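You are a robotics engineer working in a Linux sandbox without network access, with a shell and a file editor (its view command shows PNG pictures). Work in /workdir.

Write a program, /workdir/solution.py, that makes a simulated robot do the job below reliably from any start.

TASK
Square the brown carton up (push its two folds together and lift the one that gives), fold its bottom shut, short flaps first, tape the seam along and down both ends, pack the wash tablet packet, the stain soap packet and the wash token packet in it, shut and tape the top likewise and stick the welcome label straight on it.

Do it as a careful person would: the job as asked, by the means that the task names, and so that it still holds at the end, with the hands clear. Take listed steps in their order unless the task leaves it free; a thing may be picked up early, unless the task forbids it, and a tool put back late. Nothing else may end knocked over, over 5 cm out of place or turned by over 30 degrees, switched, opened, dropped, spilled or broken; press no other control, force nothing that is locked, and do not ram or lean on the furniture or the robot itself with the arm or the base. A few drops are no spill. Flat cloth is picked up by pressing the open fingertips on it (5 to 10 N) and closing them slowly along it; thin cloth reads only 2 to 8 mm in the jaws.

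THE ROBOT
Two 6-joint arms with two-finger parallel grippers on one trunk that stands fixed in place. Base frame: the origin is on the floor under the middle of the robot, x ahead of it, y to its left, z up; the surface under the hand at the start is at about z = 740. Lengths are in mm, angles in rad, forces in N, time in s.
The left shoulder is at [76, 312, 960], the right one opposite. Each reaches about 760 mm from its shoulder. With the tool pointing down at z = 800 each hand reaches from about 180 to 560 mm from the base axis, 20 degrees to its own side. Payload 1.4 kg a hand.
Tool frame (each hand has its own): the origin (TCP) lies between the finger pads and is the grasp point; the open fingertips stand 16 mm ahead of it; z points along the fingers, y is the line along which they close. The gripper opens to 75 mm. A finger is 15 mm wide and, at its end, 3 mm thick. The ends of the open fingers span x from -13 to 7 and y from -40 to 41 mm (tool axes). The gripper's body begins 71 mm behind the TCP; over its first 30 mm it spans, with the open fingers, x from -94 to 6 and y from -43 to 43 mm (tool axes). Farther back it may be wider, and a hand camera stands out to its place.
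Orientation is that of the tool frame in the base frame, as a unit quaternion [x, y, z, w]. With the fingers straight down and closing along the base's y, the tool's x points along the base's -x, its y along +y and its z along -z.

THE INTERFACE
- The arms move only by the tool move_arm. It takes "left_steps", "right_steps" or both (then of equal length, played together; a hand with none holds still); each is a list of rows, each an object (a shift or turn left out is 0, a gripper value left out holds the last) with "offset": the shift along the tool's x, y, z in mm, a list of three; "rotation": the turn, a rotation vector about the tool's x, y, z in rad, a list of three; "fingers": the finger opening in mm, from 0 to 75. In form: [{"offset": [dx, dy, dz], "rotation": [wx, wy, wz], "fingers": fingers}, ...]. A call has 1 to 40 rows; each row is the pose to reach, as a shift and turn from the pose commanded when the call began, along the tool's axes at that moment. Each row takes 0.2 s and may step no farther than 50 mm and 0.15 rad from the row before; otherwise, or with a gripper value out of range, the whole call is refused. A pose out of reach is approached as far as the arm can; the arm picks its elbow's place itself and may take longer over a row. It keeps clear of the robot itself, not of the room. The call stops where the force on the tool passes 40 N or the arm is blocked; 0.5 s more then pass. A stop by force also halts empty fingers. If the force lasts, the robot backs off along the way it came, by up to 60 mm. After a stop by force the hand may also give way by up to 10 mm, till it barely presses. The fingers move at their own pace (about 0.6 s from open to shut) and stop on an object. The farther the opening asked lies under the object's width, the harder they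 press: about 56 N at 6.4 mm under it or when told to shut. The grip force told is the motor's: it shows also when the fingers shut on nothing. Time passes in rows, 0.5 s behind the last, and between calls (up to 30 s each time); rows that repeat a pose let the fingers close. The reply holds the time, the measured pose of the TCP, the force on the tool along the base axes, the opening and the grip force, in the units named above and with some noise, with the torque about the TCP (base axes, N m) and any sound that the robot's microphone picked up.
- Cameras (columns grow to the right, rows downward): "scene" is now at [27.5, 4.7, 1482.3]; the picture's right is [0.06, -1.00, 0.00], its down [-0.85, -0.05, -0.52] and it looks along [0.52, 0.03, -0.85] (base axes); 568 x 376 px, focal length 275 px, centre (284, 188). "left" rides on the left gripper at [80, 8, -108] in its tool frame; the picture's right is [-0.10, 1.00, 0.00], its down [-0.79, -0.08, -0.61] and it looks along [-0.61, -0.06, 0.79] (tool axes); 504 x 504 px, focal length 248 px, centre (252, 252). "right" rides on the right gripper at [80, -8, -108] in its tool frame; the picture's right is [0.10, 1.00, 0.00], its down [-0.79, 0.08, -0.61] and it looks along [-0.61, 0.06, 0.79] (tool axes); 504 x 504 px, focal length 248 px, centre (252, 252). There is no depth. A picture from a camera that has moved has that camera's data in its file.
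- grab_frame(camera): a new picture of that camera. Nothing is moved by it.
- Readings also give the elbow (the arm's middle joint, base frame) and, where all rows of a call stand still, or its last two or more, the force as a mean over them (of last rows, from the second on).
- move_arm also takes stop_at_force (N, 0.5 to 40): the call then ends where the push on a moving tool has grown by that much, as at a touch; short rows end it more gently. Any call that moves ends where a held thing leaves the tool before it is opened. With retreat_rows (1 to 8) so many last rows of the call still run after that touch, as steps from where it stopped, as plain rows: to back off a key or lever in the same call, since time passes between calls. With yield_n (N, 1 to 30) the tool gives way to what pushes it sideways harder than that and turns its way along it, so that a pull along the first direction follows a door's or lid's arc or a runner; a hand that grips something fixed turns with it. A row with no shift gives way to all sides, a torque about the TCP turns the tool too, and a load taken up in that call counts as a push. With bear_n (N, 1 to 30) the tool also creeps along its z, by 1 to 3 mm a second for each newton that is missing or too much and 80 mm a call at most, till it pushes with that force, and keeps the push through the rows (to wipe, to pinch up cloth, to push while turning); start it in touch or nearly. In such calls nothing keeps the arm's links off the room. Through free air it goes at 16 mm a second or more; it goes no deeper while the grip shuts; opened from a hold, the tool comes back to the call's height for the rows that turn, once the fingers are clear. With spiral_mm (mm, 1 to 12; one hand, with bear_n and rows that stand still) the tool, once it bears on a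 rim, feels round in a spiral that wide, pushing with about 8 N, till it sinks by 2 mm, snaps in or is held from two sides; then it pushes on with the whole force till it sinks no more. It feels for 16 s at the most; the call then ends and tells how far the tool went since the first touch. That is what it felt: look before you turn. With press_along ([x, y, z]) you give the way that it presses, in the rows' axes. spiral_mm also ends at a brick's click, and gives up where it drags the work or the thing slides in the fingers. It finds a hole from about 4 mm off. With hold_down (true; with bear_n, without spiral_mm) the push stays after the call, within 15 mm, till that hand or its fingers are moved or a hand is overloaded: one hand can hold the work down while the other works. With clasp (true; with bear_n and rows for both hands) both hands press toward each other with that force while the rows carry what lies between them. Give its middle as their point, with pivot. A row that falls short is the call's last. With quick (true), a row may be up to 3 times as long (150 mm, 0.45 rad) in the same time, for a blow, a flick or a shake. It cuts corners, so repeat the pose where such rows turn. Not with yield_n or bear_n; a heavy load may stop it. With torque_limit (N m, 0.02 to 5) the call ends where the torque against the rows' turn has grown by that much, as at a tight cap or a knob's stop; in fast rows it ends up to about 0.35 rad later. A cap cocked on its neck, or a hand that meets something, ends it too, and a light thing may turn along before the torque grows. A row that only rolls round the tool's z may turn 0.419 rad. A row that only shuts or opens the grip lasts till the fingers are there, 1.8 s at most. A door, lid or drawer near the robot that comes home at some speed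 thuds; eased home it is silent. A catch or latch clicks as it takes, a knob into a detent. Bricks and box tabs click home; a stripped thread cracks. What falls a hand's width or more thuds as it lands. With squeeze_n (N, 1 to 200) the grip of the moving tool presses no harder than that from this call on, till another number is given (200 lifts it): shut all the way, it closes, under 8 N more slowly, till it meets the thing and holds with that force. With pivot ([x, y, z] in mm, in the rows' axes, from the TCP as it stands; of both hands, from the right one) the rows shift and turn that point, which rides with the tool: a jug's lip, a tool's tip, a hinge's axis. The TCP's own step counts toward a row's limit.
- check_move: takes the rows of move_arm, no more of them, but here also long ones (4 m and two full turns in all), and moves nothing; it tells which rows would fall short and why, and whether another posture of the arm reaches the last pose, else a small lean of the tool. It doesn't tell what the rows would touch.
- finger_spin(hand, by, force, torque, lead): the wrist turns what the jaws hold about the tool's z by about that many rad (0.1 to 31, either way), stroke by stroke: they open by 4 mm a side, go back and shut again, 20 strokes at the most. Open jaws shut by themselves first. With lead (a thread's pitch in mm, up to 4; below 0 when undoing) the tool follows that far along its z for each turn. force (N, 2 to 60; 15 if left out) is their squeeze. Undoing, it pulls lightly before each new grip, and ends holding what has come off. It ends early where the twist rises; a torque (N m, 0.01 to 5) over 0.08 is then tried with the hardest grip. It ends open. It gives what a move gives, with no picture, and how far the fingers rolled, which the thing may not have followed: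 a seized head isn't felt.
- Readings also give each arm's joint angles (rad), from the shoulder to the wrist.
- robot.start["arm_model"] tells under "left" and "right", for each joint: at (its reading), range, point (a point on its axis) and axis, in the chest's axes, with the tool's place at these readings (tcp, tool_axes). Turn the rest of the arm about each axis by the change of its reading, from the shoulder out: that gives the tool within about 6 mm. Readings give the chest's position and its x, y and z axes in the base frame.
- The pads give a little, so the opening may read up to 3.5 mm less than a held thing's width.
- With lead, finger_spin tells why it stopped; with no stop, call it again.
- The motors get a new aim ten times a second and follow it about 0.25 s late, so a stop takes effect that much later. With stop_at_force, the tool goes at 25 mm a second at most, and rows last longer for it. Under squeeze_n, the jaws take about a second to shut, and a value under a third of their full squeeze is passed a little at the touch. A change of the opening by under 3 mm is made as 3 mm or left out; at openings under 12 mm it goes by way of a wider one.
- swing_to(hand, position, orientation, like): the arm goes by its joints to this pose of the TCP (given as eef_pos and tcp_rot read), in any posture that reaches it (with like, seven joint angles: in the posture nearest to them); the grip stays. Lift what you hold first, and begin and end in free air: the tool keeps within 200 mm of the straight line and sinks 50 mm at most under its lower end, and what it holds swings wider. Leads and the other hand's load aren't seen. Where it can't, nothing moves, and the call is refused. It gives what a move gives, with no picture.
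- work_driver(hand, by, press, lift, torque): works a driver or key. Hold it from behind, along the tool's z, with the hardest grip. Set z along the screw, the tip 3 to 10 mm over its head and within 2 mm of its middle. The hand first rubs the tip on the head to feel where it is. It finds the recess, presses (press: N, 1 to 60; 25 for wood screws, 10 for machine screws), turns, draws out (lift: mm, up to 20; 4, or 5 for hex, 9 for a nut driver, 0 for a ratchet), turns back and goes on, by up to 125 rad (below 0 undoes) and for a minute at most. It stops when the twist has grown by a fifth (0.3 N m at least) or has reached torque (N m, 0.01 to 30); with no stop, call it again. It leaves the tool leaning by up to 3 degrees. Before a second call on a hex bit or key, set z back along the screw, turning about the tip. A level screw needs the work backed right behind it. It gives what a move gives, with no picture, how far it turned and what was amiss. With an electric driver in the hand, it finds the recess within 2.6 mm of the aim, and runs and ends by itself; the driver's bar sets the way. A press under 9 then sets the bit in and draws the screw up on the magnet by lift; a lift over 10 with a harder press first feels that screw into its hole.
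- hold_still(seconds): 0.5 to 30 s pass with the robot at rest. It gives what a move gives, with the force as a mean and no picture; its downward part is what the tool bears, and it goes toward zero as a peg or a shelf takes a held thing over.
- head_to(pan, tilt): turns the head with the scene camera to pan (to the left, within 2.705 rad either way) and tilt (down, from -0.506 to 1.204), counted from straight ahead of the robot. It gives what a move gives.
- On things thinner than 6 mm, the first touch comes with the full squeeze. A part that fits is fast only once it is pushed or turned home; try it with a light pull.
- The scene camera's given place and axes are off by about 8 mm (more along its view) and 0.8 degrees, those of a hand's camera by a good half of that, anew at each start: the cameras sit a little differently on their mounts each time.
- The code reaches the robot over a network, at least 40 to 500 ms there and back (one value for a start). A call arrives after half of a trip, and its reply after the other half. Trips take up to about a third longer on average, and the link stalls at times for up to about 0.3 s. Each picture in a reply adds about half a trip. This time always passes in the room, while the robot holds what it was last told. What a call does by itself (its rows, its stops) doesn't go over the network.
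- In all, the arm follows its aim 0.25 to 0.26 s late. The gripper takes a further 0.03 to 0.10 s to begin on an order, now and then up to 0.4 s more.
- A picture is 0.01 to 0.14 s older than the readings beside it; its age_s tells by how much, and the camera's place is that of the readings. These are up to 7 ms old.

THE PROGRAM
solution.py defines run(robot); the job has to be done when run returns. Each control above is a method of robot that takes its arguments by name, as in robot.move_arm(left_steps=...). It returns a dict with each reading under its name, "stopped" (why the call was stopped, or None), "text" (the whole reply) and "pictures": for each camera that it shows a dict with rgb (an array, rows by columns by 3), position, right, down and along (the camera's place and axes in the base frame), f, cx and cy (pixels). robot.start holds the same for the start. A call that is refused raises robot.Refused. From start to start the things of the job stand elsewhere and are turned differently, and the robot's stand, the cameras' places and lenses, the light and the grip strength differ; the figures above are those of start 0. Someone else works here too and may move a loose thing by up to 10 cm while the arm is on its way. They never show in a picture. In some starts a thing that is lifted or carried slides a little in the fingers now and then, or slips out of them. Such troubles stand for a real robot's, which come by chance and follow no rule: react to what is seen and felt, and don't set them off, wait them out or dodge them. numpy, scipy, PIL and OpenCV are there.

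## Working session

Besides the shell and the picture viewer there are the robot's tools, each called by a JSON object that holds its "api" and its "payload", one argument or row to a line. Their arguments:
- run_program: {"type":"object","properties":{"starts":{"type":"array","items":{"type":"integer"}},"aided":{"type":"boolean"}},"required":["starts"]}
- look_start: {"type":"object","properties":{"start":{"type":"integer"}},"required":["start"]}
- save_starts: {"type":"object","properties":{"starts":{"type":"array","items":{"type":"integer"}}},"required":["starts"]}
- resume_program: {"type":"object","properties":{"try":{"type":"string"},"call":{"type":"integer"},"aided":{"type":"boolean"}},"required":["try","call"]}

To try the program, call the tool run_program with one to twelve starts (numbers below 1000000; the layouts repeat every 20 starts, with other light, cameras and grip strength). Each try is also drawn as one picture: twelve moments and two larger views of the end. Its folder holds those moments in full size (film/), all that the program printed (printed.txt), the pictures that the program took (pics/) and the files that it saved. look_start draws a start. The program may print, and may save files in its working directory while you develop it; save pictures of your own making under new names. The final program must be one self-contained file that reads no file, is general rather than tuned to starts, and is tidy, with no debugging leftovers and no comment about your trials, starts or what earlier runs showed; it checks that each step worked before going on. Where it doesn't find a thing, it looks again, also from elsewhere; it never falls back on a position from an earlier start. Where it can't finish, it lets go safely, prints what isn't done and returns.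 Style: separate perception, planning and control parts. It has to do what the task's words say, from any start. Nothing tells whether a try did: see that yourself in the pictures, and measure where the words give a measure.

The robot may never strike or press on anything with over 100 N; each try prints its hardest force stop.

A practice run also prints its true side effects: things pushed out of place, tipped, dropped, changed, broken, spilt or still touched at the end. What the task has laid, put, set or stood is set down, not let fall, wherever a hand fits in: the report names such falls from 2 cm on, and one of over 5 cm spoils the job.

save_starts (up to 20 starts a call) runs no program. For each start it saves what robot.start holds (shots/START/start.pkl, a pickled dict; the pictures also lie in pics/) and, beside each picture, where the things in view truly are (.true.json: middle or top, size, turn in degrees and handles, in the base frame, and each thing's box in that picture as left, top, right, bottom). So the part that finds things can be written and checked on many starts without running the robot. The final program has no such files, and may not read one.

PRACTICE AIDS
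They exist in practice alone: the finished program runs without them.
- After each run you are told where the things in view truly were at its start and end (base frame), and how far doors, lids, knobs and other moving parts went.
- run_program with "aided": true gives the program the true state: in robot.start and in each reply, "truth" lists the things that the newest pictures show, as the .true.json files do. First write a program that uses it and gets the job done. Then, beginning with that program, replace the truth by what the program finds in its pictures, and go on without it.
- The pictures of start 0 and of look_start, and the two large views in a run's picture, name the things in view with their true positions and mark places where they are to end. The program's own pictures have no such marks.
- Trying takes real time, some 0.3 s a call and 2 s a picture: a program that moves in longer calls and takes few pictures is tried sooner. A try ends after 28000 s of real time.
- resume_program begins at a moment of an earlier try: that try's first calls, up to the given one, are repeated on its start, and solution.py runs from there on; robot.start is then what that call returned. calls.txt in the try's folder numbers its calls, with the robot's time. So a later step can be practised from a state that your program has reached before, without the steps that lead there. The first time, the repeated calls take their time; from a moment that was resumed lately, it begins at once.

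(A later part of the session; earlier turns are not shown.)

{"api": "run_program", "payload": {
  "starts": [126,127,128,129,130,131,132,133,134,135,136,137]
}}

```text
start 126: the program ran to its end; ended at 1594 s after 770 calls; force stops 0; side effects: none; picture: runs/136_start126/film.png
truly, at the start (base frame, mm): brown carton middle [282.0, 65.0, 742.0], turned -63.0 degrees; wash tablet packet middle [458.0, 297.0, 758.0], turned -94.0 degrees; brown carton inside top [242.0, 45.0, 818.0], turned -63.0 degrees; stain soap packet middle [273.0, 295.0, 755.0], turned -131.0 degrees; wash token packet middle [517.0, 146.0, 755.0], turned -36.0 degrees; welcome label middle [402.0, -262.0, 815.0], turned -114.0 degrees; brown carton back bottom flap middle [270.0, -108.0, 751.0], turned to 0.0 degrees (shut 90.0, open 0.0); brown carton back wall middle [349.0, -69.0, 751.0], turned to 178.0 degrees (shut 90.0, open 0.0); brown carton front bottom flap middle [202.0, 25.0, 742.0], turned to 0.0 degrees (shut 90.0, open 0.0); brown carton left bottom flap middle [190.0, 59.0, 748.0], turned to 0.0 degrees (shut 90.0, open 0.0); brown carton left wall middle [266.0, 97.0, 748.0], turned to 2.0 degrees (shut 90.0, open 0.0); brown carton back top flap middle [428.0, -29.0, 751.0], turned to 0.0 degrees (shut 90.0, open 0.0); brown carton left top flap middle [342.0, 135.0, 748.0], turned to 0.0 degrees (shut 90.0, open 0.0); brown carton front top flap middle [361.0, 105.0, 742.0], turned to 0.0 degrees (shut 90.0, open 0.0); label feeder middle [426.0, -272.0, 777.0], turned -114.0 degrees
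truly, at the end (base frame, mm): brown carton middle [388.0, 169.0, 792.0], turned 10.0 degrees; welcome label middle [398.0, 129.0, 845.0], turned -81.0 degrees; red tape gun middle [412.0, -443.0, 769.0], turned 0.0 degrees; label feeder middle [426.0, -272.0, 777.0], turned -114.0 degrees; brown carton front top flap middle [395.0, 131.0, 843.0], turned to 90.4 degrees (shut 90.0, open 0.0); brown carton left top flap middle [332.0, 83.0, 836.0], turned to 94.2 degrees (shut 90.0, open 0.0)
truly, parts that move: brown carton back bottom flap turns from 90 (shut) to 0 (open) degrees: 0 at the start, -2.2 to 90.5 on the way, 90 at the end; brown carton back wall turns from 90 (shut) to 0 (open) degrees: 178 at the start, 45 to 178 on the way, 92.6 at the end; brown carton front bottom flap turns from 90 (shut) to 0 (open) degrees: 0 at the start, -0.3 to 90.5 on the way, 90 at the end; brown carton left bottom flap turns from 90 (shut) to 0 (open) degrees: 0 at the start, -0.2 to 165.7 on the way, 89.9 at the end; brown carton left wall turns from 90 (shut) to 0 (open) degrees: 2 at the start, 2 to 135 on the way, 87.4 at the end; brown carton back top flap turns from 90 (shut) to 0 (open) degrees: 0 at the start, -2.3 to 90.4 on the way, 90.2 at the end; brown carton left top flap turns from 90 (shut) to 0 (open) degrees: 0 at the start, 0 to 164.6 on the way, 94.2 at the end; brown carton front top flap turns from 90 (shut) to 0 (open) degrees: 0 at the start, -2.6 to 90.4 on the way, 90.4 at the end
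Done.

start 127: the program ran to its end; ended at 1509 s after 792 calls; force stops 0; side effects: none; picture: runs/136_start127/film.png
truly, at the start (base frame, mm): brown carton middle [390.0, 8.0, 742.0], turned -74.0 degrees; wash tablet packet middle [590.0, 48.0, 758.0], turned -78.0 degrees; brown carton inside top [347.0, -4.0, 818.0], turned -74.0 degrees; stain soap packet middle [366.0, 242.0, 755.0], turned -95.0 degrees; wash token packet middle [494.0, 202.0, 755.0], turned 11.0 degrees; welcome label middle [596.0, -309.0, 815.0], turned -103.0 degrees; brown carton back bottom flap middle [346.0, -161.0, 751.0], turned to 0.0 degrees (shut 90.0, open 0.0); brown carton front bottom flap middle [305.0, -16.0, 742.0], turned to 0.0 degrees (shut 90.0, open 0.0); brown carton back wall middle [431.0, -136.0, 751.0], turned to 178.0 degrees (shut 90.0, open 0.0); brown carton left wall middle [381.0, 42.0, 748.0], turned to 2.0 degrees (shut 90.0, open 0.0); brown carton left bottom flap middle [299.0, 18.0, 748.0], turned to 0.0 degrees (shut 90.0, open 0.0); brown carton left top flap middle [462.0, 65.0, 748.0], turned to 0.0 degrees (shut 90.0, open 0.0); brown carton front top flap middle [476.0, 32.0, 742.0], turned to 0.0 degrees (shut 90.0, open 0.0); brown carton back top flap middle [517.0, -112.0, 751.0], turned to 0.0 degrees (shut 90.0, open 0.0); label feeder middle [622.0, -315.0, 777.0], turned -103.0 degrees; leaflet middle [749.0, 22.0, 873.0], turned -90.0 degrees
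truly, at the end (base frame, mm): brown carton middle [376.0, 170.0, 792.0], turned 10.0 degrees; welcome label middle [380.0, 127.0, 845.0], turned -79.0 degrees; red tape gun middle [456.0, -512.0, 769.0], turned 3.0 degrees; brown carton front top flap middle [383.0, 132.0, 843.0], turned to 90.4 degrees (shut 90.0, open 0.0); label feeder middle [622.0, -315.0, 777.0], turned -103.0 degrees; brown carton left top flap middle [320.0, 83.0, 835.0], turned to 96.6 degrees (shut 90.0, open 0.0)
truly, parts that move: brown carton back bottom flap turns from 90 (shut) to 0 (open) degrees: 0 at the start, -3.3 to 90.5 on the way, 90 at the end; brown carton front bottom flap turns from 90 (shut) to 0 (open) degrees: 0 at the start, -0.6 to 90.5 on the way, 90 at the end; brown carton back wall turns from 90 (shut) to 0 (open) degrees: 178 at the start, 45 to 178 on the way, 92.6 at the end; brown carton left wall turns from 90 (shut) to 0 (open) degrees: 2 at the start, 2 to 135 on the way, 87.4 at the end; brown carton left bottom flap turns from 90 (shut) to 0 (open) degrees: 0 at the start, -0.2 to 165.7 on the way, 89.9 at the end; brown carton left top flap turns from 90 (shut) to 0 (open) degrees: 0 at the start, 0 to 167.1 on the way, 96.6 at the end; brown carton front top flap turns from 90 (shut) to 0 (open) degrees: 0 at the start, -2.5 to 90.5 on the way, 90.4 at the end; brown carton back top flap turns from 90 (shut) to 0 (open) degrees: 0 at the start, -2.4 to 90.4 on the way, 90.2 at the end
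Trouble (pack the wash token packet): the wash token packet was missed.
Done.

start 128: the program ran to its end; ended at 1239 s after 773 calls; force stops 0; side effects: none; picture: runs/136_start128/film.png
truly, at the start (base frame, mm): brown carton middle [476.0, 97.0, 742.0], turned -90.0 degrees; wash tablet packet middle [575.0, 414.0, 758.0], turned -31.0 degrees; brown carton inside top [431.0, 97.0, 818.0], turned -90.0 degrees; stain soap packet middle [348.0, 355.0, 755.0], turned 94.0 degrees; wash token packet middle [683.0, 122.0, 755.0], turned -36.0 degrees; brown carton back bottom flap middle [387.0, -53.0, 751.0], turned to 0.0 degrees (shut 90.0, open 0.0); brown carton left bottom flap middle [391.0, 132.0, 748.0], turned to 0.0 degrees (shut 90.0, open 0.0); brown carton front bottom flap middle [387.0, 97.0, 742.0], turned to 0.0 degrees (shut 90.0, open 0.0); brown carton left wall middle [476.0, 132.0, 748.0], turned to 2.0 degrees (shut 90.0, open 0.0); brown carton back wall middle [476.0, -53.0, 751.0], turned to 178.0 degrees (shut 90.0, open 0.0); brown carton left top flap middle [561.0, 132.0, 748.0], turned to 0.0 degrees (shut 90.0, open 0.0); brown carton front top flap middle [565.0, 97.0, 742.0], turned to 0.0 degrees (shut 90.0, open 0.0); brown carton back top flap middle [564.0, -53.0, 751.0], turned to 0.0 degrees (shut 90.0, open 0.0); label feeder middle [616.0, -235.0, 777.0], turned -90.0 degrees
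truly, at the end (base frame, mm): brown carton middle [406.0, 164.0, 792.0], turned 12.0 degrees; welcome label middle [413.0, 123.0, 845.0], turned -78.0 degrees; red tape gun middle [511.0, -391.0, 769.0], turned -3.0 degrees; brown carton front top flap middle [414.0, 126.0, 843.0], turned to 90.3 degrees (shut 90.0, open 0.0); brown carton left top flap middle [353.0, 75.0, 839.0], turned to 90.0 degrees (shut 90.0, open 0.0)
truly, parts that move: brown carton back bottom flap turns from 90 (shut) to 0 (open) degrees: 0 at the start, -2.2 to 90.4 on the way, 90 at the end; brown carton left bottom flap turns from 90 (shut) to 0 (open) degrees: 0 at the start, 0 to 165.6 on the way, 89.9 at the end; brown carton front bottom flap turns from 90 (shut) to 0 (open) degrees: 0 at the start, 0 to 90.4 on the way, 90 at the end; brown carton left wall turns from 90 (shut) to 0 (open) degrees: 2 at the start, 2 to 135 on the way, 87.4 at the end; brown carton back wall turns from 90 (shut) to 0 (open) degrees: 178 at the start, 45 to 178 on the way, 92.6 at the end; brown carton left top flap turns from 90 (shut) to 0 (open) degrees: 0 at the start, 0 to 164 on the way, 90 at the end; brown carton front top flap turns from 90 (shut) to 0 (open) degrees: 0 at the start, -2.6 to 90.3 on the way, 90.3 at the end; brown carton back top flap turns from 90 (shut) to 0 (open) degrees: 0 at the start, -1.5 to 90.3 on the way, 90.1 at the end
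Trouble (pack the wash token packet): the wash token packet was missed.
Done.

start 129: the program ran to its end; ended at 1093 s after 784 calls; force stops 0; side effects: none; picture: runs/136_start129/film.png
truly, at the start (base frame, mm): brown carton middle [343.0, 38.0, 742.0], turned -77.0 degrees; wash tablet packet middle [454.0, 390.0, 758.0], turned 51.0 degrees; brown carton inside top [299.0, 29.0, 818.0], turned -77.0 degrees; stain soap packet middle [581.0, 218.0, 755.0], turned -74.0 degrees; wash token packet middle [429.0, 257.0, 755.0], turned 173.0 degrees; welcome label middle [575.0, -240.0, 815.0], turned -100.0 degrees; brown carton back bottom flap middle [289.0, -127.0, 751.0], turned to 0.0 degrees (shut 90.0, open 0.0); brown carton front bottom flap middle [256.0, 19.0, 742.0], turned to 0.0 degrees (shut 90.0, open 0.0); brown carton back wall middle [376.0, -108.0, 751.0], turned to 178.0 degrees (shut 90.0, open 0.0); brown carton left bottom flap middle [252.0, 54.0, 748.0], turned to 0.0 degrees (shut 90.0, open 0.0); brown carton left wall middle [335.0, 73.0, 748.0], turned to 2.0 degrees (shut 90.0, open 0.0); brown carton left top flap middle [418.0, 91.0, 748.0], turned to 0.0 degrees (shut 90.0, open 0.0); brown carton back top flap middle [462.0, -88.0, 751.0], turned to 0.0 degrees (shut 90.0, open 0.0); brown carton front top flap middle [429.0, 58.0, 742.0], turned to 0.0 degrees (shut 90.0, open 0.0); label feeder middle [601.0, -245.0, 777.0], turned -100.0 degrees
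truly, at the end (base frame, mm): brown carton middle [459.0, 28.0, 742.0], turned -73.0 degrees; wash tablet packet middle [454.0, 390.0, 758.0], turned 51.0 degrees; stain soap packet middle [530.0, 258.0, 755.0], turned -72.0 degrees; wash token packet middle [316.0, 356.0, 755.0], turned 174.0 degrees; welcome label middle [575.0, -240.0, 815.0], turned -100.0 degrees; red tape gun middle [454.0, -474.0, 769.0], turned -15.0 degrees; brown carton right bottom flap middle [423.0, -144.0, 805.0], turned to -0.1 degrees (shut 90.0, open 0.0); brown carton back bottom flap middle [399.0, -78.0, 869.0], turned to 0.8 degrees (shut 90.0, open 0.0); label feeder middle [601.0, -245.0, 777.0], turned -100.0 degrees
truly, parts that move: brown carton back bottom flap turns from 90 (shut) to 0 (open) degrees: 0 at the start, -1.1 to 0.8 on the way, 0.8 at the end; brown carton front bottom flap turns from 90 (shut) to 0 (open) degrees: 0 at the start, 0 to 1.1 on the way, 1.1 at the end; brown carton back wall turns from 90 (shut) to 0 (open) degrees: 178 at the start, 56.3 to 178 on the way, 124 at the end; brown carton left bottom flap turns from 90 (shut) to 0 (open) degrees: 0 at the start, 0 to 0.1 on the way, 0.1 at the end; brown carton left wall turns from 90 (shut) to 0 (open) degrees: 2 at the start, 2 to 123.7 on the way, 56 at the end; brown carton left top flap turns from 90 (shut) to 0 (open) degrees: 0 at the start, 0 to 2.2 on the way, 0.7 at the end; brown carton back top flap turns from 90 (shut) to 0 (open) degrees: 0 at the start, 0 to 0.1 on the way, 0.1 at the end; brown carton front top flap turns from 90 (shut) to 0 (open) degrees: 0 at the start, 0 to 1 on the way, 1 at the end
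Trouble (stand the carton up): the carton did not stand up.
Trouble (fold the bottom shut): the carton does not stay where it is seen.
Trouble (fold the bottom shut): the carton does not stay where it is seen.
Trouble (fold the bottom shut): the carton does not stay where it is seen.
Trouble (fold the bottom shut): the carton does not stay where it is seen.
Trouble (fold the bottom shut): the carton does not stay where it is seen.
Trouble (fold the bottom shut): the carton does not stay where it is seen.
Trouble (fold the bottom shut): the carton does not stay where it is seen.
Not done: fold the bottom shut, tape the bottom, turn the carton over, pack the wash tablet packet, pack the stain soap packet, pack the wash token packet, fold the top shut, tape the top, put the tape gun back, stick the label on.

start 130: the program ran to its end; ended at 1409 s after 806 calls; force stops 0; side effects: none; picture: runs/136_start130/film.png
truly, at the start (base frame, mm): brown carton middle [495.0, -30.0, 742.0], turned -90.0 degrees; wash tablet packet middle [522.0, 213.0, 758.0], turned -114.0 degrees; brown carton inside top [450.0, -30.0, 818.0], turned -90.0 degrees; stain soap packet middle [630.0, 168.0, 755.0], turned 88.0 degrees; wash token packet middle [678.0, 66.0, 755.0], turned 59.0 degrees; welcome label middle [590.0, -385.0, 815.0], turned -90.0 degrees; brown carton back bottom flap middle [406.0, -180.0, 751.0], turned to 0.0 degrees (shut 90.0, open 0.0); brown carton front bottom flap middle [406.0, -30.0, 742.0], turned to 0.0 degrees (shut 90.0, open 0.0); brown carton left bottom flap middle [410.0, 5.0, 748.0], turned to 0.0 degrees (shut 90.0, open 0.0); brown carton back wall middle [495.0, -180.0, 751.0], turned to 178.0 degrees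 (shut 90.0, open 0.0); brown carton left wall middle [495.0, 5.0, 748.0], turned to 2.0 degrees (shut 90.0, open 0.0); brown carton back top flap middle [584.0, -180.0, 751.0], turned to 0.0 degrees (shut 90.0, open 0.0); brown carton left top flap middle [580.0, 5.0, 748.0], turned to 0.0 degrees (shut 90.0, open 0.0); brown carton front top flap middle [584.0, -30.0, 742.0], turned to 0.0 degrees (shut 90.0, open 0.0); label feeder middle [616.0, -385.0, 777.0], turned -90.0 degrees
truly, at the end (base frame, mm): brown carton middle [474.0, 3.0, 792.0], turned -168.0 degrees; welcome label middle [443.0, 107.0, 845.0], turned -78.0 degrees; red tape gun middle [504.0, -541.0, 769.0], turned -2.0 degrees; brown carton back top flap middle [443.0, 114.0, 843.0], turned to 90.4 degrees (shut 90.0, open 0.0); label feeder middle [616.0, -385.0, 777.0], turned -90.0 degrees; brown carton back wall middle [435.0, 151.0, 792.0], turned to 92.6 degrees (shut 90.0, open 0.0)
truly, parts that move: brown carton back bottom flap turns from 90 (shut) to 0 (open) degrees: 0 at the start, -2.8 to 90.4 on the way, 90 at the end; brown carton front bottom flap turns from 90 (shut) to 0 (open) degrees: 0 at the start, -0.2 to 90.4 on the way, 90 at the end; brown carton left bottom flap turns from 90 (shut) to 0 (open) degrees: 0 at the start, -0.7 to 167.8 on the way, 89.7 at the end; brown carton back wall turns from 90 (shut) to 0 (open) degrees: 178 at the start, 45 to 178 on the way, 92.6 at the end; brown carton left wall turns from 90 (shut) to 0 (open) degrees: 2 at the start, 2 to 135 on the way, 87.4 at the end; brown carton back top flap turns from 90 (shut) to 0 (open) degrees: 0 at the start, -1.2 to 90.5 on the way, 90.4 at the end; brown carton left top flap turns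 from 90 (shut) to 0 (open) degrees: 0 at the start, 0 to 166.9 on the way, 93.4 at the end; brown carton front top flap turns from 90 (shut) to 0 (open) degrees: 0 at the start, -2.5 to 90.4 on the way, 90.2 at the end
Done.

start 131: the program ran to its end; ended at 1555 s after 754 calls; force stops 0; side effects: none; picture: runs/136_start131/film.png
truly, at the start (base frame, mm): brown carton middle [404.0, 8.0, 742.0], turned -83.0 degrees; wash tablet packet middle [559.0, 221.0, 758.0], turned -11.0 degrees; brown carton inside top [360.0, 2.0, 818.0], turned -83.0 degrees; stain soap packet middle [412.0, 208.0, 755.0], turned 120.0 degrees; wash token packet middle [583.0, 114.0, 755.0], turned -42.0 degrees; welcome label middle [376.0, -319.0, 815.0], turned -84.0 degrees; brown carton left wall middle [400.0, 42.0, 748.0], turned to 2.0 degrees (shut 90.0, open 0.0); brown carton left bottom flap middle [316.0, 32.0, 748.0], turned to 0.0 degrees (shut 90.0, open 0.0); brown carton back bottom flap middle [335.0, -152.0, 751.0], turned to 0.0 degrees (shut 90.0, open 0.0); brown carton front bottom flap middle [316.0, -4.0, 742.0], turned to 0.0 degrees (shut 90.0, open 0.0); brown carton left top flap middle [484.0, 53.0, 748.0], turned to 0.0 degrees (shut 90.0, open 0.0); brown carton back wall middle [423.0, -141.0, 751.0], turned to 178.0 degrees (shut 90.0, open 0.0); brown carton front top flap middle [492.0, 19.0, 742.0], turned to 0.0 degrees (shut 90.0, open 0.0); label feeder middle [402.0, -316.0, 777.0], turned -84.0 degrees; brown carton back top flap middle [512.0, -130.0, 751.0], turned to 0.0 degrees (shut 90.0, open 0.0); leaflet middle [757.0, 56.0, 873.0], turned -96.0 degrees
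truly, at the end (base frame, mm): brown carton middle [416.0, 160.0, 792.0], turned 24.0 degrees; welcome label middle [465.0, 59.0, 845.0], turned -66.0 degrees; label feeder middle [402.0, -316.0, 777.0], turned -84.0 degrees; red tape gun middle [496.0, -512.0, 769.0], turned 2.0 degrees; brown carton front top flap middle [432.0, 126.0, 843.0], turned to 90.3 degrees (shut 90.0, open 0.0)
truly, parts that move: brown carton left wall turns from 90 (shut) to 0 (open) degrees: 2 at the start, 2 to 135 on the way, 87.4 at the end; brown carton left bottom flap turns from 90 (shut) to 0 (open) degrees: 0 at the start, 0 to 167.9 on the way, 89.7 at the end; brown carton back bottom flap turns from 90 (shut) to 0 (open) degrees: 0 at the start, -2.5 to 90.4 on the way, 90 at the end; brown carton front bottom flap turns from 90 (shut) to 0 (open) degrees: 0 at the start, 0 to 90.4 on the way, 90 at the end; brown carton left top flap turns from 90 (shut) to 0 (open) degrees: 0 at the start, 0 to 170.2 on the way, 96.5 at the end; brown carton back wall turns from 90 (shut) to 0 (open) degrees: 178 at the start, 45 to 178 on the way, 92.6 at the end; brown carton front top flap turns from 90 (shut) to 0 (open) degrees: 0 at the start, -2.4 to 90.5 on the way, 90.3 at the end; brown carton back top flap turns from 90 (shut) to 0 (open) degrees: 0 at the start, -2.8 to 90.4 on the way, 90.3 at the end
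Done.

start 132: the program ran to its end; ended at 1330 s after 844 calls; force stops 0; side effects: none; picture: runs/136_start132/film.png
truly, at the start (base frame, mm): wash tablet packet middle [461.0, 400.0, 758.0], turned -92.0 degrees; brown carton inside top [381.0, 189.0, 818.0], turned -101.0 degrees; stain soap packet middle [345.0, 424.0, 755.0], turned 143.0 degrees; wash token packet middle [207.0, 299.0, 755.0], turned 116.0 degrees; welcome label middle [547.0, -224.0, 815.0], turned -82.0 degrees; brown carton back bottom flap middle [308.0, 50.0, 751.0], turned to 0.0 degrees (shut 90.0, open 0.0); brown carton back wall middle [395.0, 33.0, 751.0], turned to 178.0 degrees (shut 90.0, open 0.0); brown carton front bottom flap middle [338.0, 197.0, 742.0], turned to 0.0 degrees (shut 90.0, open 0.0); brown carton back top flap middle [482.0, 15.0, 751.0], turned to 0.0 degrees (shut 90.0, open 0.0); brown carton left bottom flap middle [348.0, 231.0, 748.0], turned to 0.0 degrees (shut 90.0, open 0.0); brown carton left wall middle [432.0, 214.0, 748.0], turned to 2.0 degrees (shut 90.0, open 0.0); brown carton front top flap middle [512.0, 162.0, 742.0], turned to 0.0 degrees (shut 90.0, open 0.0); brown carton left top flap middle [515.0, 197.0, 748.0], turned to 0.0 degrees (shut 90.0, open 0.0); label feeder middle [573.0, -220.0, 777.0], turned -82.0 degrees; leaflet middle [676.0, 176.0, 873.0], turned -105.0 degrees
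truly, at the end (base frame, mm): brown carton middle [385.0, 57.0, 792.0], turned 177.0 degrees; welcome label middle [383.0, 106.0, 845.0], turned -93.0 degrees; red tape gun middle [425.0, -399.0, 769.0], turned 6.0 degrees; brown carton back top flap middle [384.0, 173.0, 843.0], turned to 90.4 degrees (shut 90.0, open 0.0); brown carton back wall middle [386.0, 211.0, 792.0], turned to 92.6 degrees (shut 90.0, open 0.0); brown carton right top flap middle [312.0, 139.0, 834.0], turned to 97.6 degrees (shut 90.0, open 0.0); brown carton front top flap middle [387.0, 95.0, 843.0], turned to 90.3 degrees (shut 90.0, open 0.0); brown carton right wall middle [274.0, 140.0, 792.0], turned to 87.4 degrees (shut 90.0, open 0.0); label feeder middle [573.0, -220.0, 777.0], turned -82.0 degrees
truly, parts that move: brown carton back bottom flap turns from 90 (shut) to 0 (open) degrees: 0 at the start, -3.6 to 90.3 on the way, 90 at the end; brown carton back wall turns from 90 (shut) to 0 (open) degrees: 178 at the start, 45 to 178 on the way, 92.6 at the end; brown carton front bottom flap turns from 90 (shut) to 0 (open) degrees: 0 at the start, 0 to 90.4 on the way, 90 at the end; brown carton back top flap turns from 90 (shut) to 0 (open) degrees: 0 at the start, -2.6 to 90.5 on the way, 90.4 at the end; brown carton left bottom flap turns from 90 (shut) to 0 (open) degrees: 0 at the start, 0 to 165.1 on the way, 89.7 at the end; brown carton left wall turns from 90 (shut) to 0 (open) degrees: 2 at the start, 2 to 135 on the way, 87.4 at the end; brown carton front top flap turns from 90 (shut) to 0 (open) degrees: 0 at the start, -2.5 to 90.4 on the way, 90.3 at the end; brown carton left top flap turns from 90 (shut) to 0 (open) degrees: 0 at the start, 0 to 167.6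 on the way, 94.9 at the end
Trouble (pack the stain soap packet): the stain soap packet was missed.
Trouble (pack the stain soap packet): the stain soap packet was missed.
Trouble (pack the stain soap packet): the stain soap packet was missed.
Done.

start 133: the program ran to its end; ended at 1408 s after 767 calls; force stops 0; side effects: none; picture: runs/136_start133/film.png
truly, at the start (base frame, mm): wash tablet packet middle [501.0, 210.0, 758.0], turned 169.0 degrees; brown carton inside top [412.0, 18.0, 818.0], turned -124.0 degrees; stain soap packet middle [384.0, 290.0, 755.0], turned 44.0 degrees; wash token packet middle [620.0, 72.0, 755.0], turned -12.0 degrees; welcome label middle [617.0, -336.0, 815.0], turned -84.0 degrees; brown carton back bottom flap middle [291.0, -82.0, 751.0], turned to 0.0 degrees (shut 90.0, open 0.0); brown carton back wall middle [365.0, -131.0, 751.0], turned to 178.0 degrees (shut 90.0, open 0.0); brown carton left bottom flap middle [398.0, 69.0, 748.0], turned to 0.0 degrees (shut 90.0, open 0.0); brown carton back top flap middle [438.0, -181.0, 751.0], turned to 0.0 degrees (shut 90.0, open 0.0); brown carton front bottom flap middle [375.0, 42.0, 742.0], turned to 0.0 degrees (shut 90.0, open 0.0); brown carton left wall middle [469.0, 21.0, 748.0], turned to 2.0 degrees (shut 90.0, open 0.0); brown carton front top flap middle [522.0, -58.0, 742.0], turned to 0.0 degrees (shut 90.0, open 0.0); brown carton left top flap middle [539.0, -26.0, 748.0], turned to 0.0 degrees (shut 90.0, open 0.0); label feeder middle [643.0, -333.0, 777.0], turned -84.0 degrees
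truly, at the end (base frame, mm): brown carton middle [408.0, -9.0, 792.0], turned -171.0 degrees; welcome label middle [384.0, 100.0, 845.0], turned -82.0 degrees; red tape gun middle [460.0, -540.0, 769.0], turned -8.0 degrees; brown carton back top flap middle [384.0, 104.0, 843.0], turned to 90.4 degrees (shut 90.0, open 0.0); brown carton back wall middle [379.0, 141.0, 792.0], turned to 92.6 degrees (shut 90.0, open 0.0)
truly, parts that move: brown carton back bottom flap turns from 90 (shut) to 0 (open) degrees: 0 at the start, -4.1 to 90.4 on the way, 90 at the end; brown carton back wall turns from 90 (shut) to 0 (open) degrees: 178 at the start, 45 to 178 on the way, 92.6 at the end; brown carton left bottom flap turns from 90 (shut) to 0 (open) degrees: 0 at the start, -0.2 to 164.9 on the way, 89.7 at the end; brown carton back top flap turns from 90 (shut) to 0 (open) degrees: 0 at the start, -1.8 to 90.5 on the way, 90.4 at the end; brown carton front bottom flap turns from 90 (shut) to 0 (open) degrees: 0 at the start, -0.6 to 90.4 on the way, 90 at the end; brown carton left wall turns from 90 (shut) to 0 (open) degrees: 2 at the start, 2 to 135 on the way, 87.4 at the end; brown carton front top flap turns from 90 (shut) to 0 (open) degrees: 0 at the start, -2.1 to 90.4 on the way, 90.2 at the end; brown carton left top flap turns from 90 (shut) to 0 (open) degrees: 0 at the start, 0 to 167.3 on the way, 93.6 at the end
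Done.

start 134: the program ran to its end; ended at 1374 s after 761 calls; force stops 0; side effects: none; picture: runs/136_start134/film.png
truly, at the start (base frame, mm): brown carton middle [347.0, -61.0, 742.0], turned -85.0 degrees; wash tablet packet middle [373.0, 198.0, 758.0], turned 111.0 degrees; brown carton inside top [303.0, -65.0, 818.0], turned -85.0 degrees; stain soap packet middle [559.0, 298.0, 755.0], turned -155.0 degrees; wash token packet middle [264.0, 206.0, 755.0], turned 177.0 degrees; welcome label middle [557.0, -359.0, 815.0], turned -92.0 degrees; brown carton left wall middle [344.0, -26.0, 748.0], turned to 2.0 degrees (shut 90.0, open 0.0); brown carton front bottom flap middle [259.0, -69.0, 742.0], turned to 0.0 degrees (shut 90.0, open 0.0); brown carton left bottom flap middle [259.0, -34.0, 748.0], turned to 0.0 degrees (shut 90.0, open 0.0); brown carton back wall middle [361.0, -210.0, 751.0], turned to 178.0 degrees (shut 90.0, open 0.0); brown carton back bottom flap middle [273.0, -219.0, 751.0], turned to 0.0 degrees (shut 90.0, open 0.0); brown carton left top flap middle [428.0, -18.0, 748.0], turned to 0.0 degrees (shut 90.0, open 0.0); brown carton front top flap middle [436.0, -53.0, 742.0], turned to 0.0 degrees (shut 90.0, open 0.0); brown carton back top flap middle [450.0, -202.0, 751.0], turned to 0.0 degrees (shut 90.0, open 0.0); leaflet middle [708.0, -3.0, 873.0], turned -86.0 degrees; label feeder middle [583.0, -360.0, 777.0], turned -92.0 degrees
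truly, at the end (base frame, mm): brown carton middle [388.0, 172.0, 792.0], turned 0.0 degrees; welcome label middle [388.0, 129.0, 845.0], turned -91.0 degrees; brown carton front top flap middle [388.0, 133.0, 843.0], turned to 90.4 degrees (shut 90.0, open 0.0); red tape gun middle [454.0, -577.0, 769.0], turned 5.0 degrees; label feeder middle [583.0, -360.0, 777.0], turned -92.0 degrees; brown carton left top flap middle [317.0, 96.0, 835.0], turned to 95.6 degrees (shut 90.0, open 0.0)
truly, parts that move: brown carton left wall turns from 90 (shut) to 0 (open) degrees: 2 at the start, 2 to 135 on the way, 87.4 at the end; brown carton front bottom flap turns from 90 (shut) to 0 (open) degrees: 0 at the start, 0 to 90.5 on the way, 90.1 at the end; brown carton left bottom flap turns from 90 (shut) to 0 (open) degrees: 0 at the start, -0.5 to 166.1 on the way, 89.7 at the end; brown carton back wall turns from 90 (shut) to 0 (open) degrees: 178 at the start, 45 to 178 on the way, 92.6 at the end; brown carton back bottom flap turns from 90 (shut) to 0 (open) degrees: 0 at the start, -2.7 to 90.5 on the way, 90 at the end; brown carton left top flap turns from 90 (shut) to 0 (open) degrees: 0 at the start, 0 to 168.6 on the way, 95.6 at the end; brown carton front top flap turns from 90 (shut) to 0 (open) degrees: 0 at the start, -2.5 to 90.5 on the way, 90.4 at the end; brown carton back top flap turns from 90 (shut) to 0 (open) degrees: 0 at the start, -2.2 to 90.4 on the way, 90.3 at the end
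Done.

start 135: the program ran to its end; ended at 1302 s after 777 calls; force stops 0; side effects: none; picture: runs/136_start135/film.png
truly, at the start (base frame, mm): brown carton middle [445.0, -30.0, 742.0], turned -90.0 degrees; wash tablet packet middle [623.0, 130.0, 758.0], turned -13.0 degrees; brown carton inside top [400.0, -30.0, 818.0], turned -90.0 degrees; stain soap packet middle [616.0, 258.0, 755.0], turned 124.0 degrees; wash token packet middle [633.0, 38.0, 755.0], turned -83.0 degrees; welcome label middle [540.0, -385.0, 815.0], turned -90.0 degrees; brown carton back bottom flap middle [356.0, -180.0, 751.0], turned to 0.0 degrees (shut 90.0, open 0.0); brown carton back wall middle [445.0, -180.0, 751.0], turned to 178.0 degrees (shut 90.0, open 0.0); brown carton left bottom flap middle [360.0, 5.0, 748.0], turned to 0.0 degrees (shut 90.0, open 0.0); brown carton front bottom flap middle [356.0, -30.0, 742.0], turned to 0.0 degrees (shut 90.0, open 0.0); brown carton left wall middle [445.0, 5.0, 748.0], turned to 2.0 degrees (shut 90.0, open 0.0); brown carton back top flap middle [534.0, -180.0, 751.0], turned to 0.0 degrees (shut 90.0, open 0.0); brown carton left top flap middle [530.0, 5.0, 748.0], turned to 0.0 degrees (shut 90.0, open 0.0); label feeder middle [566.0, -385.0, 777.0], turned -90.0 degrees; red tape gun middle [454.0, -538.0, 769.0], turned -2.0 degrees
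truly, at the end (base frame, mm): brown carton middle [390.0, 163.0, 792.0], turned 11.0 degrees; welcome label middle [398.0, 125.0, 845.0], turned -79.0 degrees; red tape gun middle [451.0, -540.0, 769.0], turned -3.0 degrees; label feeder middle [566.0, -385.0, 777.0], turned -90.0 degrees; brown carton front top flap middle [397.0, 126.0, 843.0], turned to 90.4 degrees (shut 90.0, open 0.0); brown carton left top flap middle [334.0, 76.0, 835.0], turned to 96.1 degrees (shut 90.0, open 0.0)
truly, parts that move: brown carton back bottom flap turns from 90 (shut) to 0 (open) degrees: 0 at the start, -2.2 to 90.4 on the way, 90 at the end; brown carton back wall turns from 90 (shut) to 0 (open) degrees: 178 at the start, 45 to 178 on the way, 92.6 at the end; brown carton left bottom flap turns from 90 (shut) to 0 (open) degrees: 0 at the start, 0 to 168.9 on the way, 89.9 at the end; brown carton front bottom flap turns from 90 (shut) to 0 (open) degrees: 0 at the start, 0 to 90.4 on the way, 90.1 at the end; brown carton left wall turns from 90 (shut) to 0 (open) degrees: 2 at the start, 2 to 135 on the way, 87.4 at the end; brown carton back top flap turns from 90 (shut) to 0 (open) degrees: 0 at the start, -2.1 to 90.4 on the way, 90.2 at the end; brown carton left top flap turns from 90 (shut) to 0 (open) degrees: 0 at the start, 0 to 169.5 on the way, 96.1 at the end; brown carton front top flap turns from 90 (shut) to 0 (open) degrees: 0 at the start, -2.7 to 90.5 on the way, 90.4 at the end
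Done.

start 136: the program ran to its end; ended at 1291 s after 772 calls; force stops 0; side effects: none; picture: runs/136_start136/film.png
truly, at the start (base frame, mm): brown carton middle [388.0, 18.0, 742.0], turned -75.0 degrees; wash tablet packet middle [428.0, 343.0, 758.0], turned -33.0 degrees; brown carton inside top [345.0, 6.0, 818.0], turned -75.0 degrees; stain soap packet middle [345.0, 197.0, 755.0], turned 173.0 degrees; wash token packet middle [576.0, 198.0, 755.0], turned -89.0 degrees; welcome label middle [452.0, -306.0, 815.0], turned -97.0 degrees; brown carton back bottom flap middle [341.0, -150.0, 751.0], turned to 0.0 degrees (shut 90.0, open 0.0); brown carton front bottom flap middle [302.0, -5.0, 742.0], turned to 0.0 degrees (shut 90.0, open 0.0); brown carton left bottom flap middle [297.0, 29.0, 748.0], turned to 0.0 degrees (shut 90.0, open 0.0); brown carton back wall middle [427.0, -127.0, 751.0], turned to 178.0 degrees (shut 90.0, open 0.0); brown carton left wall middle [379.0, 52.0, 748.0], turned to 2.0 degrees (shut 90.0, open 0.0); brown carton left top flap middle [461.0, 74.0, 748.0], turned to 0.0 degrees (shut 90.0, open 0.0); brown carton back top flap middle [513.0, -104.0, 751.0], turned to 0.0 degrees (shut 90.0, open 0.0); brown carton front top flap middle [474.0, 41.0, 742.0], turned to 0.0 degrees (shut 90.0, open 0.0); label feeder middle [478.0, -309.0, 777.0], turned -97.0 degrees
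truly, at the end (base frame, mm): brown carton middle [398.0, 165.0, 792.0], turned 11.0 degrees; welcome label middle [406.0, 124.0, 845.0], turned -79.0 degrees; label feeder middle [478.0, -309.0, 777.0], turned -97.0 degrees; red tape gun middle [447.0, -514.0, 769.0], turned -24.0 degrees; brown carton front top flap middle [405.0, 128.0, 843.0], turned to 90.4 degrees (shut 90.0, open 0.0); brown carton left top flap middle [343.0, 77.0, 836.0], turned to 95.0 degrees (shut 90.0, open 0.0)
truly, parts that move: brown carton back bottom flap turns from 90 (shut) to 0 (open) degrees: 0 at the start, -1.3 to 90.4 on the way, 90 at the end; brown carton front bottom flap turns from 90 (shut) to 0 (open) degrees: 0 at the start, 0 to 90.4 on the way, 90.1 at the end; brown carton left bottom flap turns from 90 (shut) to 0 (open) degrees: 0 at the start, -0.5 to 166 on the way, 89.9 at the end; brown carton back wall turns from 90 (shut) to 0 (open) degrees: 178 at the start, 45 to 178 on the way, 92.6 at the end; brown carton left wall turns from 90 (shut) to 0 (open) degrees: 2 at the start, 2 to 135 on the way, 87.4 at the end; brown carton left top flap turns from 90 (shut) to 0 (open) degrees: 0 at the start, 0 to 169.1 on the way, 95 at the end; brown carton back top flap turns from 90 (shut) to 0 (open) degrees: 0 at the start, -2.4 to 90.4 on the way, 90.3 at the end; brown carton front top flap turns from 90 (shut) to 0 (open) degrees: 0 at the start, -2.7 to 90.5 on the way, 90.4 at the end
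Trouble (pack the stain soap packet): a move ended early: stopped in row 7 (left hand): the held thing left the tool; the commanded pose is now the measured one.
Trouble (pack the stain soap packet): the stain soap packet was missed.
Done.

start 137: the program ran to its end; ended at 1470 s after 901 calls; force stops 0; side effects: none; picture: runs/136_start137/film.png
truly, at the start (base frame, mm): brown carton middle [419.0, 190.0, 742.0], turned -68.0 degrees; wash tablet packet middle [661.0, 489.0, 758.0], turned -91.0 degrees; brown carton inside top [378.0, 173.0, 818.0], turned -68.0 degrees; stain soap packet middle [718.0, 378.0, 755.0], turned 92.0 degrees; wash token packet middle [619.0, 268.0, 755.0], turned 148.0 degrees; welcome label middle [607.0, -177.0, 815.0], turned -66.0 degrees; brown carton left bottom flap middle [327.0, 190.0, 748.0], turned to 0.0 degrees (shut 90.0, open 0.0); brown carton left wall middle [406.0, 223.0, 748.0], turned to 2.0 degrees (shut 90.0, open 0.0); brown carton back bottom flap middle [394.0, 18.0, 751.0], turned to 0.0 degrees (shut 90.0, open 0.0); brown carton front bottom flap middle [337.0, 156.0, 742.0], turned to 0.0 degrees (shut 90.0, open 0.0); brown carton left top flap middle [484.0, 255.0, 748.0], turned to 0.0 degrees (shut 90.0, open 0.0); brown carton front top flap middle [501.0, 224.0, 742.0], turned to 0.0 degrees (shut 90.0, open 0.0); brown carton back wall middle [476.0, 51.0, 751.0], turned to 178.0 degrees (shut 90.0, open 0.0); brown carton back top flap middle [558.0, 85.0, 751.0], turned to 0.0 degrees (shut 90.0, open 0.0); label feeder middle [631.0, -167.0, 777.0], turned -66.0 degrees
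truly, at the end (base frame, mm): brown carton middle [414.0, 146.0, 792.0], turned 12.0 degrees; welcome label middle [423.0, 102.0, 845.0], turned -79.0 degrees; brown carton front top flap middle [422.0, 109.0, 843.0], turned to 90.3 degrees (shut 90.0, open 0.0); red tape gun middle [592.0, -374.0, 769.0], turned -19.0 degrees
truly, parts that move: brown carton left bottom flap turns from 90 (shut) to 0 (open) degrees: 0 at the start, -0.2 to 162.8 on the way, 89.9 at the end; brown carton left wall turns from 90 (shut) to 0 (open) degrees: 2 at the start, 2 to 135 on the way, 87.4 at the end; brown carton back bottom flap turns from 90 (shut) to 0 (open) degrees: 0 at the start, -17.5 to 90.4 on the way, 90 at the end; brown carton front bottom flap turns from 90 (shut) to 0 (open) degrees: 0 at the start, -0.5 to 90.4 on the way, 90 at the end; brown carton left top flap turns from 90 (shut) to 0 (open) degrees: 0 at the start, 0 to 163.6 on the way, 91.4 at the end; brown carton front top flap turns from 90 (shut) to 0 (open) degrees: 0 at the start, -2.7 to 90.4 on the way, 90.3 at the end; brown carton back wall turns from 90 (shut) to 0 (open) degrees: 178 at the start, 45 to 178 on the way, 92.6 at the end; brown carton back top flap turns from 90 (shut) to 0 (open) degrees: 0 at the start, -7.6 to 90.3 on the way, 90.2 at the end
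Trouble (make room): a move was refused: row 6 steps farther than a row can; nothing moved.
Trouble (stand the carton up): the carton did not stand up.
Done.
```

```bash
cd /workdir/dev; cat sheet.py; ls /workdir | head -80; cmp /workdir/solution.py /workdir/solution_136.py 2>&1; ls /workdir/dev | head -100
```

```text
import cv2,glob,sys,os,numpy as np
def row(d):
    F=sorted(glob.glob(d+'/pics/*.png'),key=lambda s:int(os.path.basename(s).split('_')[0]))
    calls=[int(l.split()[0]) for l in open(d+'/calls.txt') if 'grab_frame' in l]; F=F[-len(calls):]
    kind=''.join(os.path.basename(f).split('_')[1][0] for f in F)
    import re
    gaps=[i+1 for i in range(len(calls)-1) if calls[i+1]-calls[i]>45]
    pack=max((m for m in re.finditer('[sl]+',kind) if m.start()>gaps[0]),key=lambda m:m[0].count('l'))
    k=pack.start()+pack[0].rindex('lss')
    first=[g for g in gaps if g<pack.start()][-1]
    a=kind.index('slr',first)
    def crop(f):
        I=cv2.imread(f); return cv2.resize(I[95:275,170:400],(384,300),interpolation=cv2.INTER_CUBIC)
    hand=cv2.resize(np.clip((cv2.imread(F[k])[20:340,90:410]/255.)**.6*255,0,255).astype('uint8'),(300,300),interpolation=cv2.INTER_AREA)
    R=np.hstack([crop(F[a]),hand,crop(F[kind.rindex('s')])])
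    cv2.putText(R,d.split('start')[-1],(4,22),0,.8,(0,255,255),2); return cv2.resize(R,None,fx=.72,fy=.72,interpolation=cv2.INTER_AREA)
R=[row(d) for d in sorted(glob.glob('/workdir/runs/%s_start*'%sys.argv[1]),key=lambda d:int(d.split('start')[-1]))]
R+=[R[0]*0]*(len(R)%2)
cv2.imwrite('/tmp/a.png',np.vstack([np.hstack(R[i:i+2]) for i in range(0,len(R),2)]))
__pycache__
dev
pics
runs
shots
solution.py
solution_116.py
solution_121.py
solution_122.py
solution_136.py
src
src_bak_1200
start0
base.py
c1.py
crop.py
d.sh
dbg.py
e1.py
e2.py
ed.py
extra.py
g1.py
g2.py
ge.sh
go.sh
k
k1.py
k2.py
l.sh
last.py
last.sh
lay.py
lint.py
mk.sh
mont.py
old
ov.sh
p1.py
p2.py
p3.py
p4.py
p5.py
pv.py
r.sh
sheet.py
sq_stats.py
steps.bak
steps.txt
t.py
t9.py
t_92.py
t_94.py
t_98.py
t_ae.py
t_as.py
t_b1.py
t_b2.py
t_cal.py
t_cast.py
t_cl.py
t_dr.py
t_fg.py
t_find.py
t_fl.py
t_fl2.py
t_fo.py
t_g4.py
t_g47.py
t_g5.py
t_g6.py
t_g7.py
t_g8.py
t_g9.py
t_gap.py
t_gap2.py
t_gap3.py
t_gg.py
t_gun.py
t_gun2.py
t_gun3.py
t_in.py
t_l41.py
t_lab.py
t_lall.py
t_lb.py
t_lb2.py
t_leaf.py
t_lf.py
t_lf2.py
t_lf3.py
t_lf4.py
t_lo.py
t_pl.py
t_pl2.py
t_rg.py
t_sg.py
t_sl.py
t_sq.py
t_st.py
t_su.py
t_te.py
t_tip.py
t_tok.py
t_yel.py
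tidy.py
v1.py
v2.py
v3.py
v4.py
v5.py
v6.py
v7.py
```

```bash
cd /workdir/dev; sed -i "s|^R=\[row(d) for d in sorted(glob.glob('/workdir/runs/%s_start\*'%sys.argv\[1\]),key=lambda d:int(d.split('start')\[-1\]))\]|R=[row(d) for d in sorted(glob.glob('/workdir/runs/%s_start*'%sys.argv[1]),key=lambda d:int(d.split('start')[-1])) if d.split('start')[-1] not in sys.argv[2:]]|" sheet.py; python3 sheet.py 136 129; ls /workdir/runs/136_start129; cat /workdir/runs/136_start129/printed.txt
```

```text
calls.txt
film
film.png
pics
printed.txt
solution.py
Trouble (stand the carton up): the carton did not stand up.
Trouble (fold the bottom shut): the carton does not stay where it is seen.
Trouble (fold the bottom shut): the carton does not stay where it is seen.
Trouble (fold the bottom shut): the carton does not stay where it is seen.
Trouble (fold the bottom shut): the carton does not stay where it is seen.
Trouble (fold the bottom shut): the carton does not stay where it is seen.
Trouble (fold the bottom shut): the carton does not stay where it is seen.
Trouble (fold the bottom shut): the carton does not stay where it is seen.
Not done: fold the bottom shut, tape the bottom, turn the carton over, pack the wash tablet packet, pack the stain soap packet, pack the wash token packet, fold the top shut, tape the top, put the tape gun back, stick the label on.
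```

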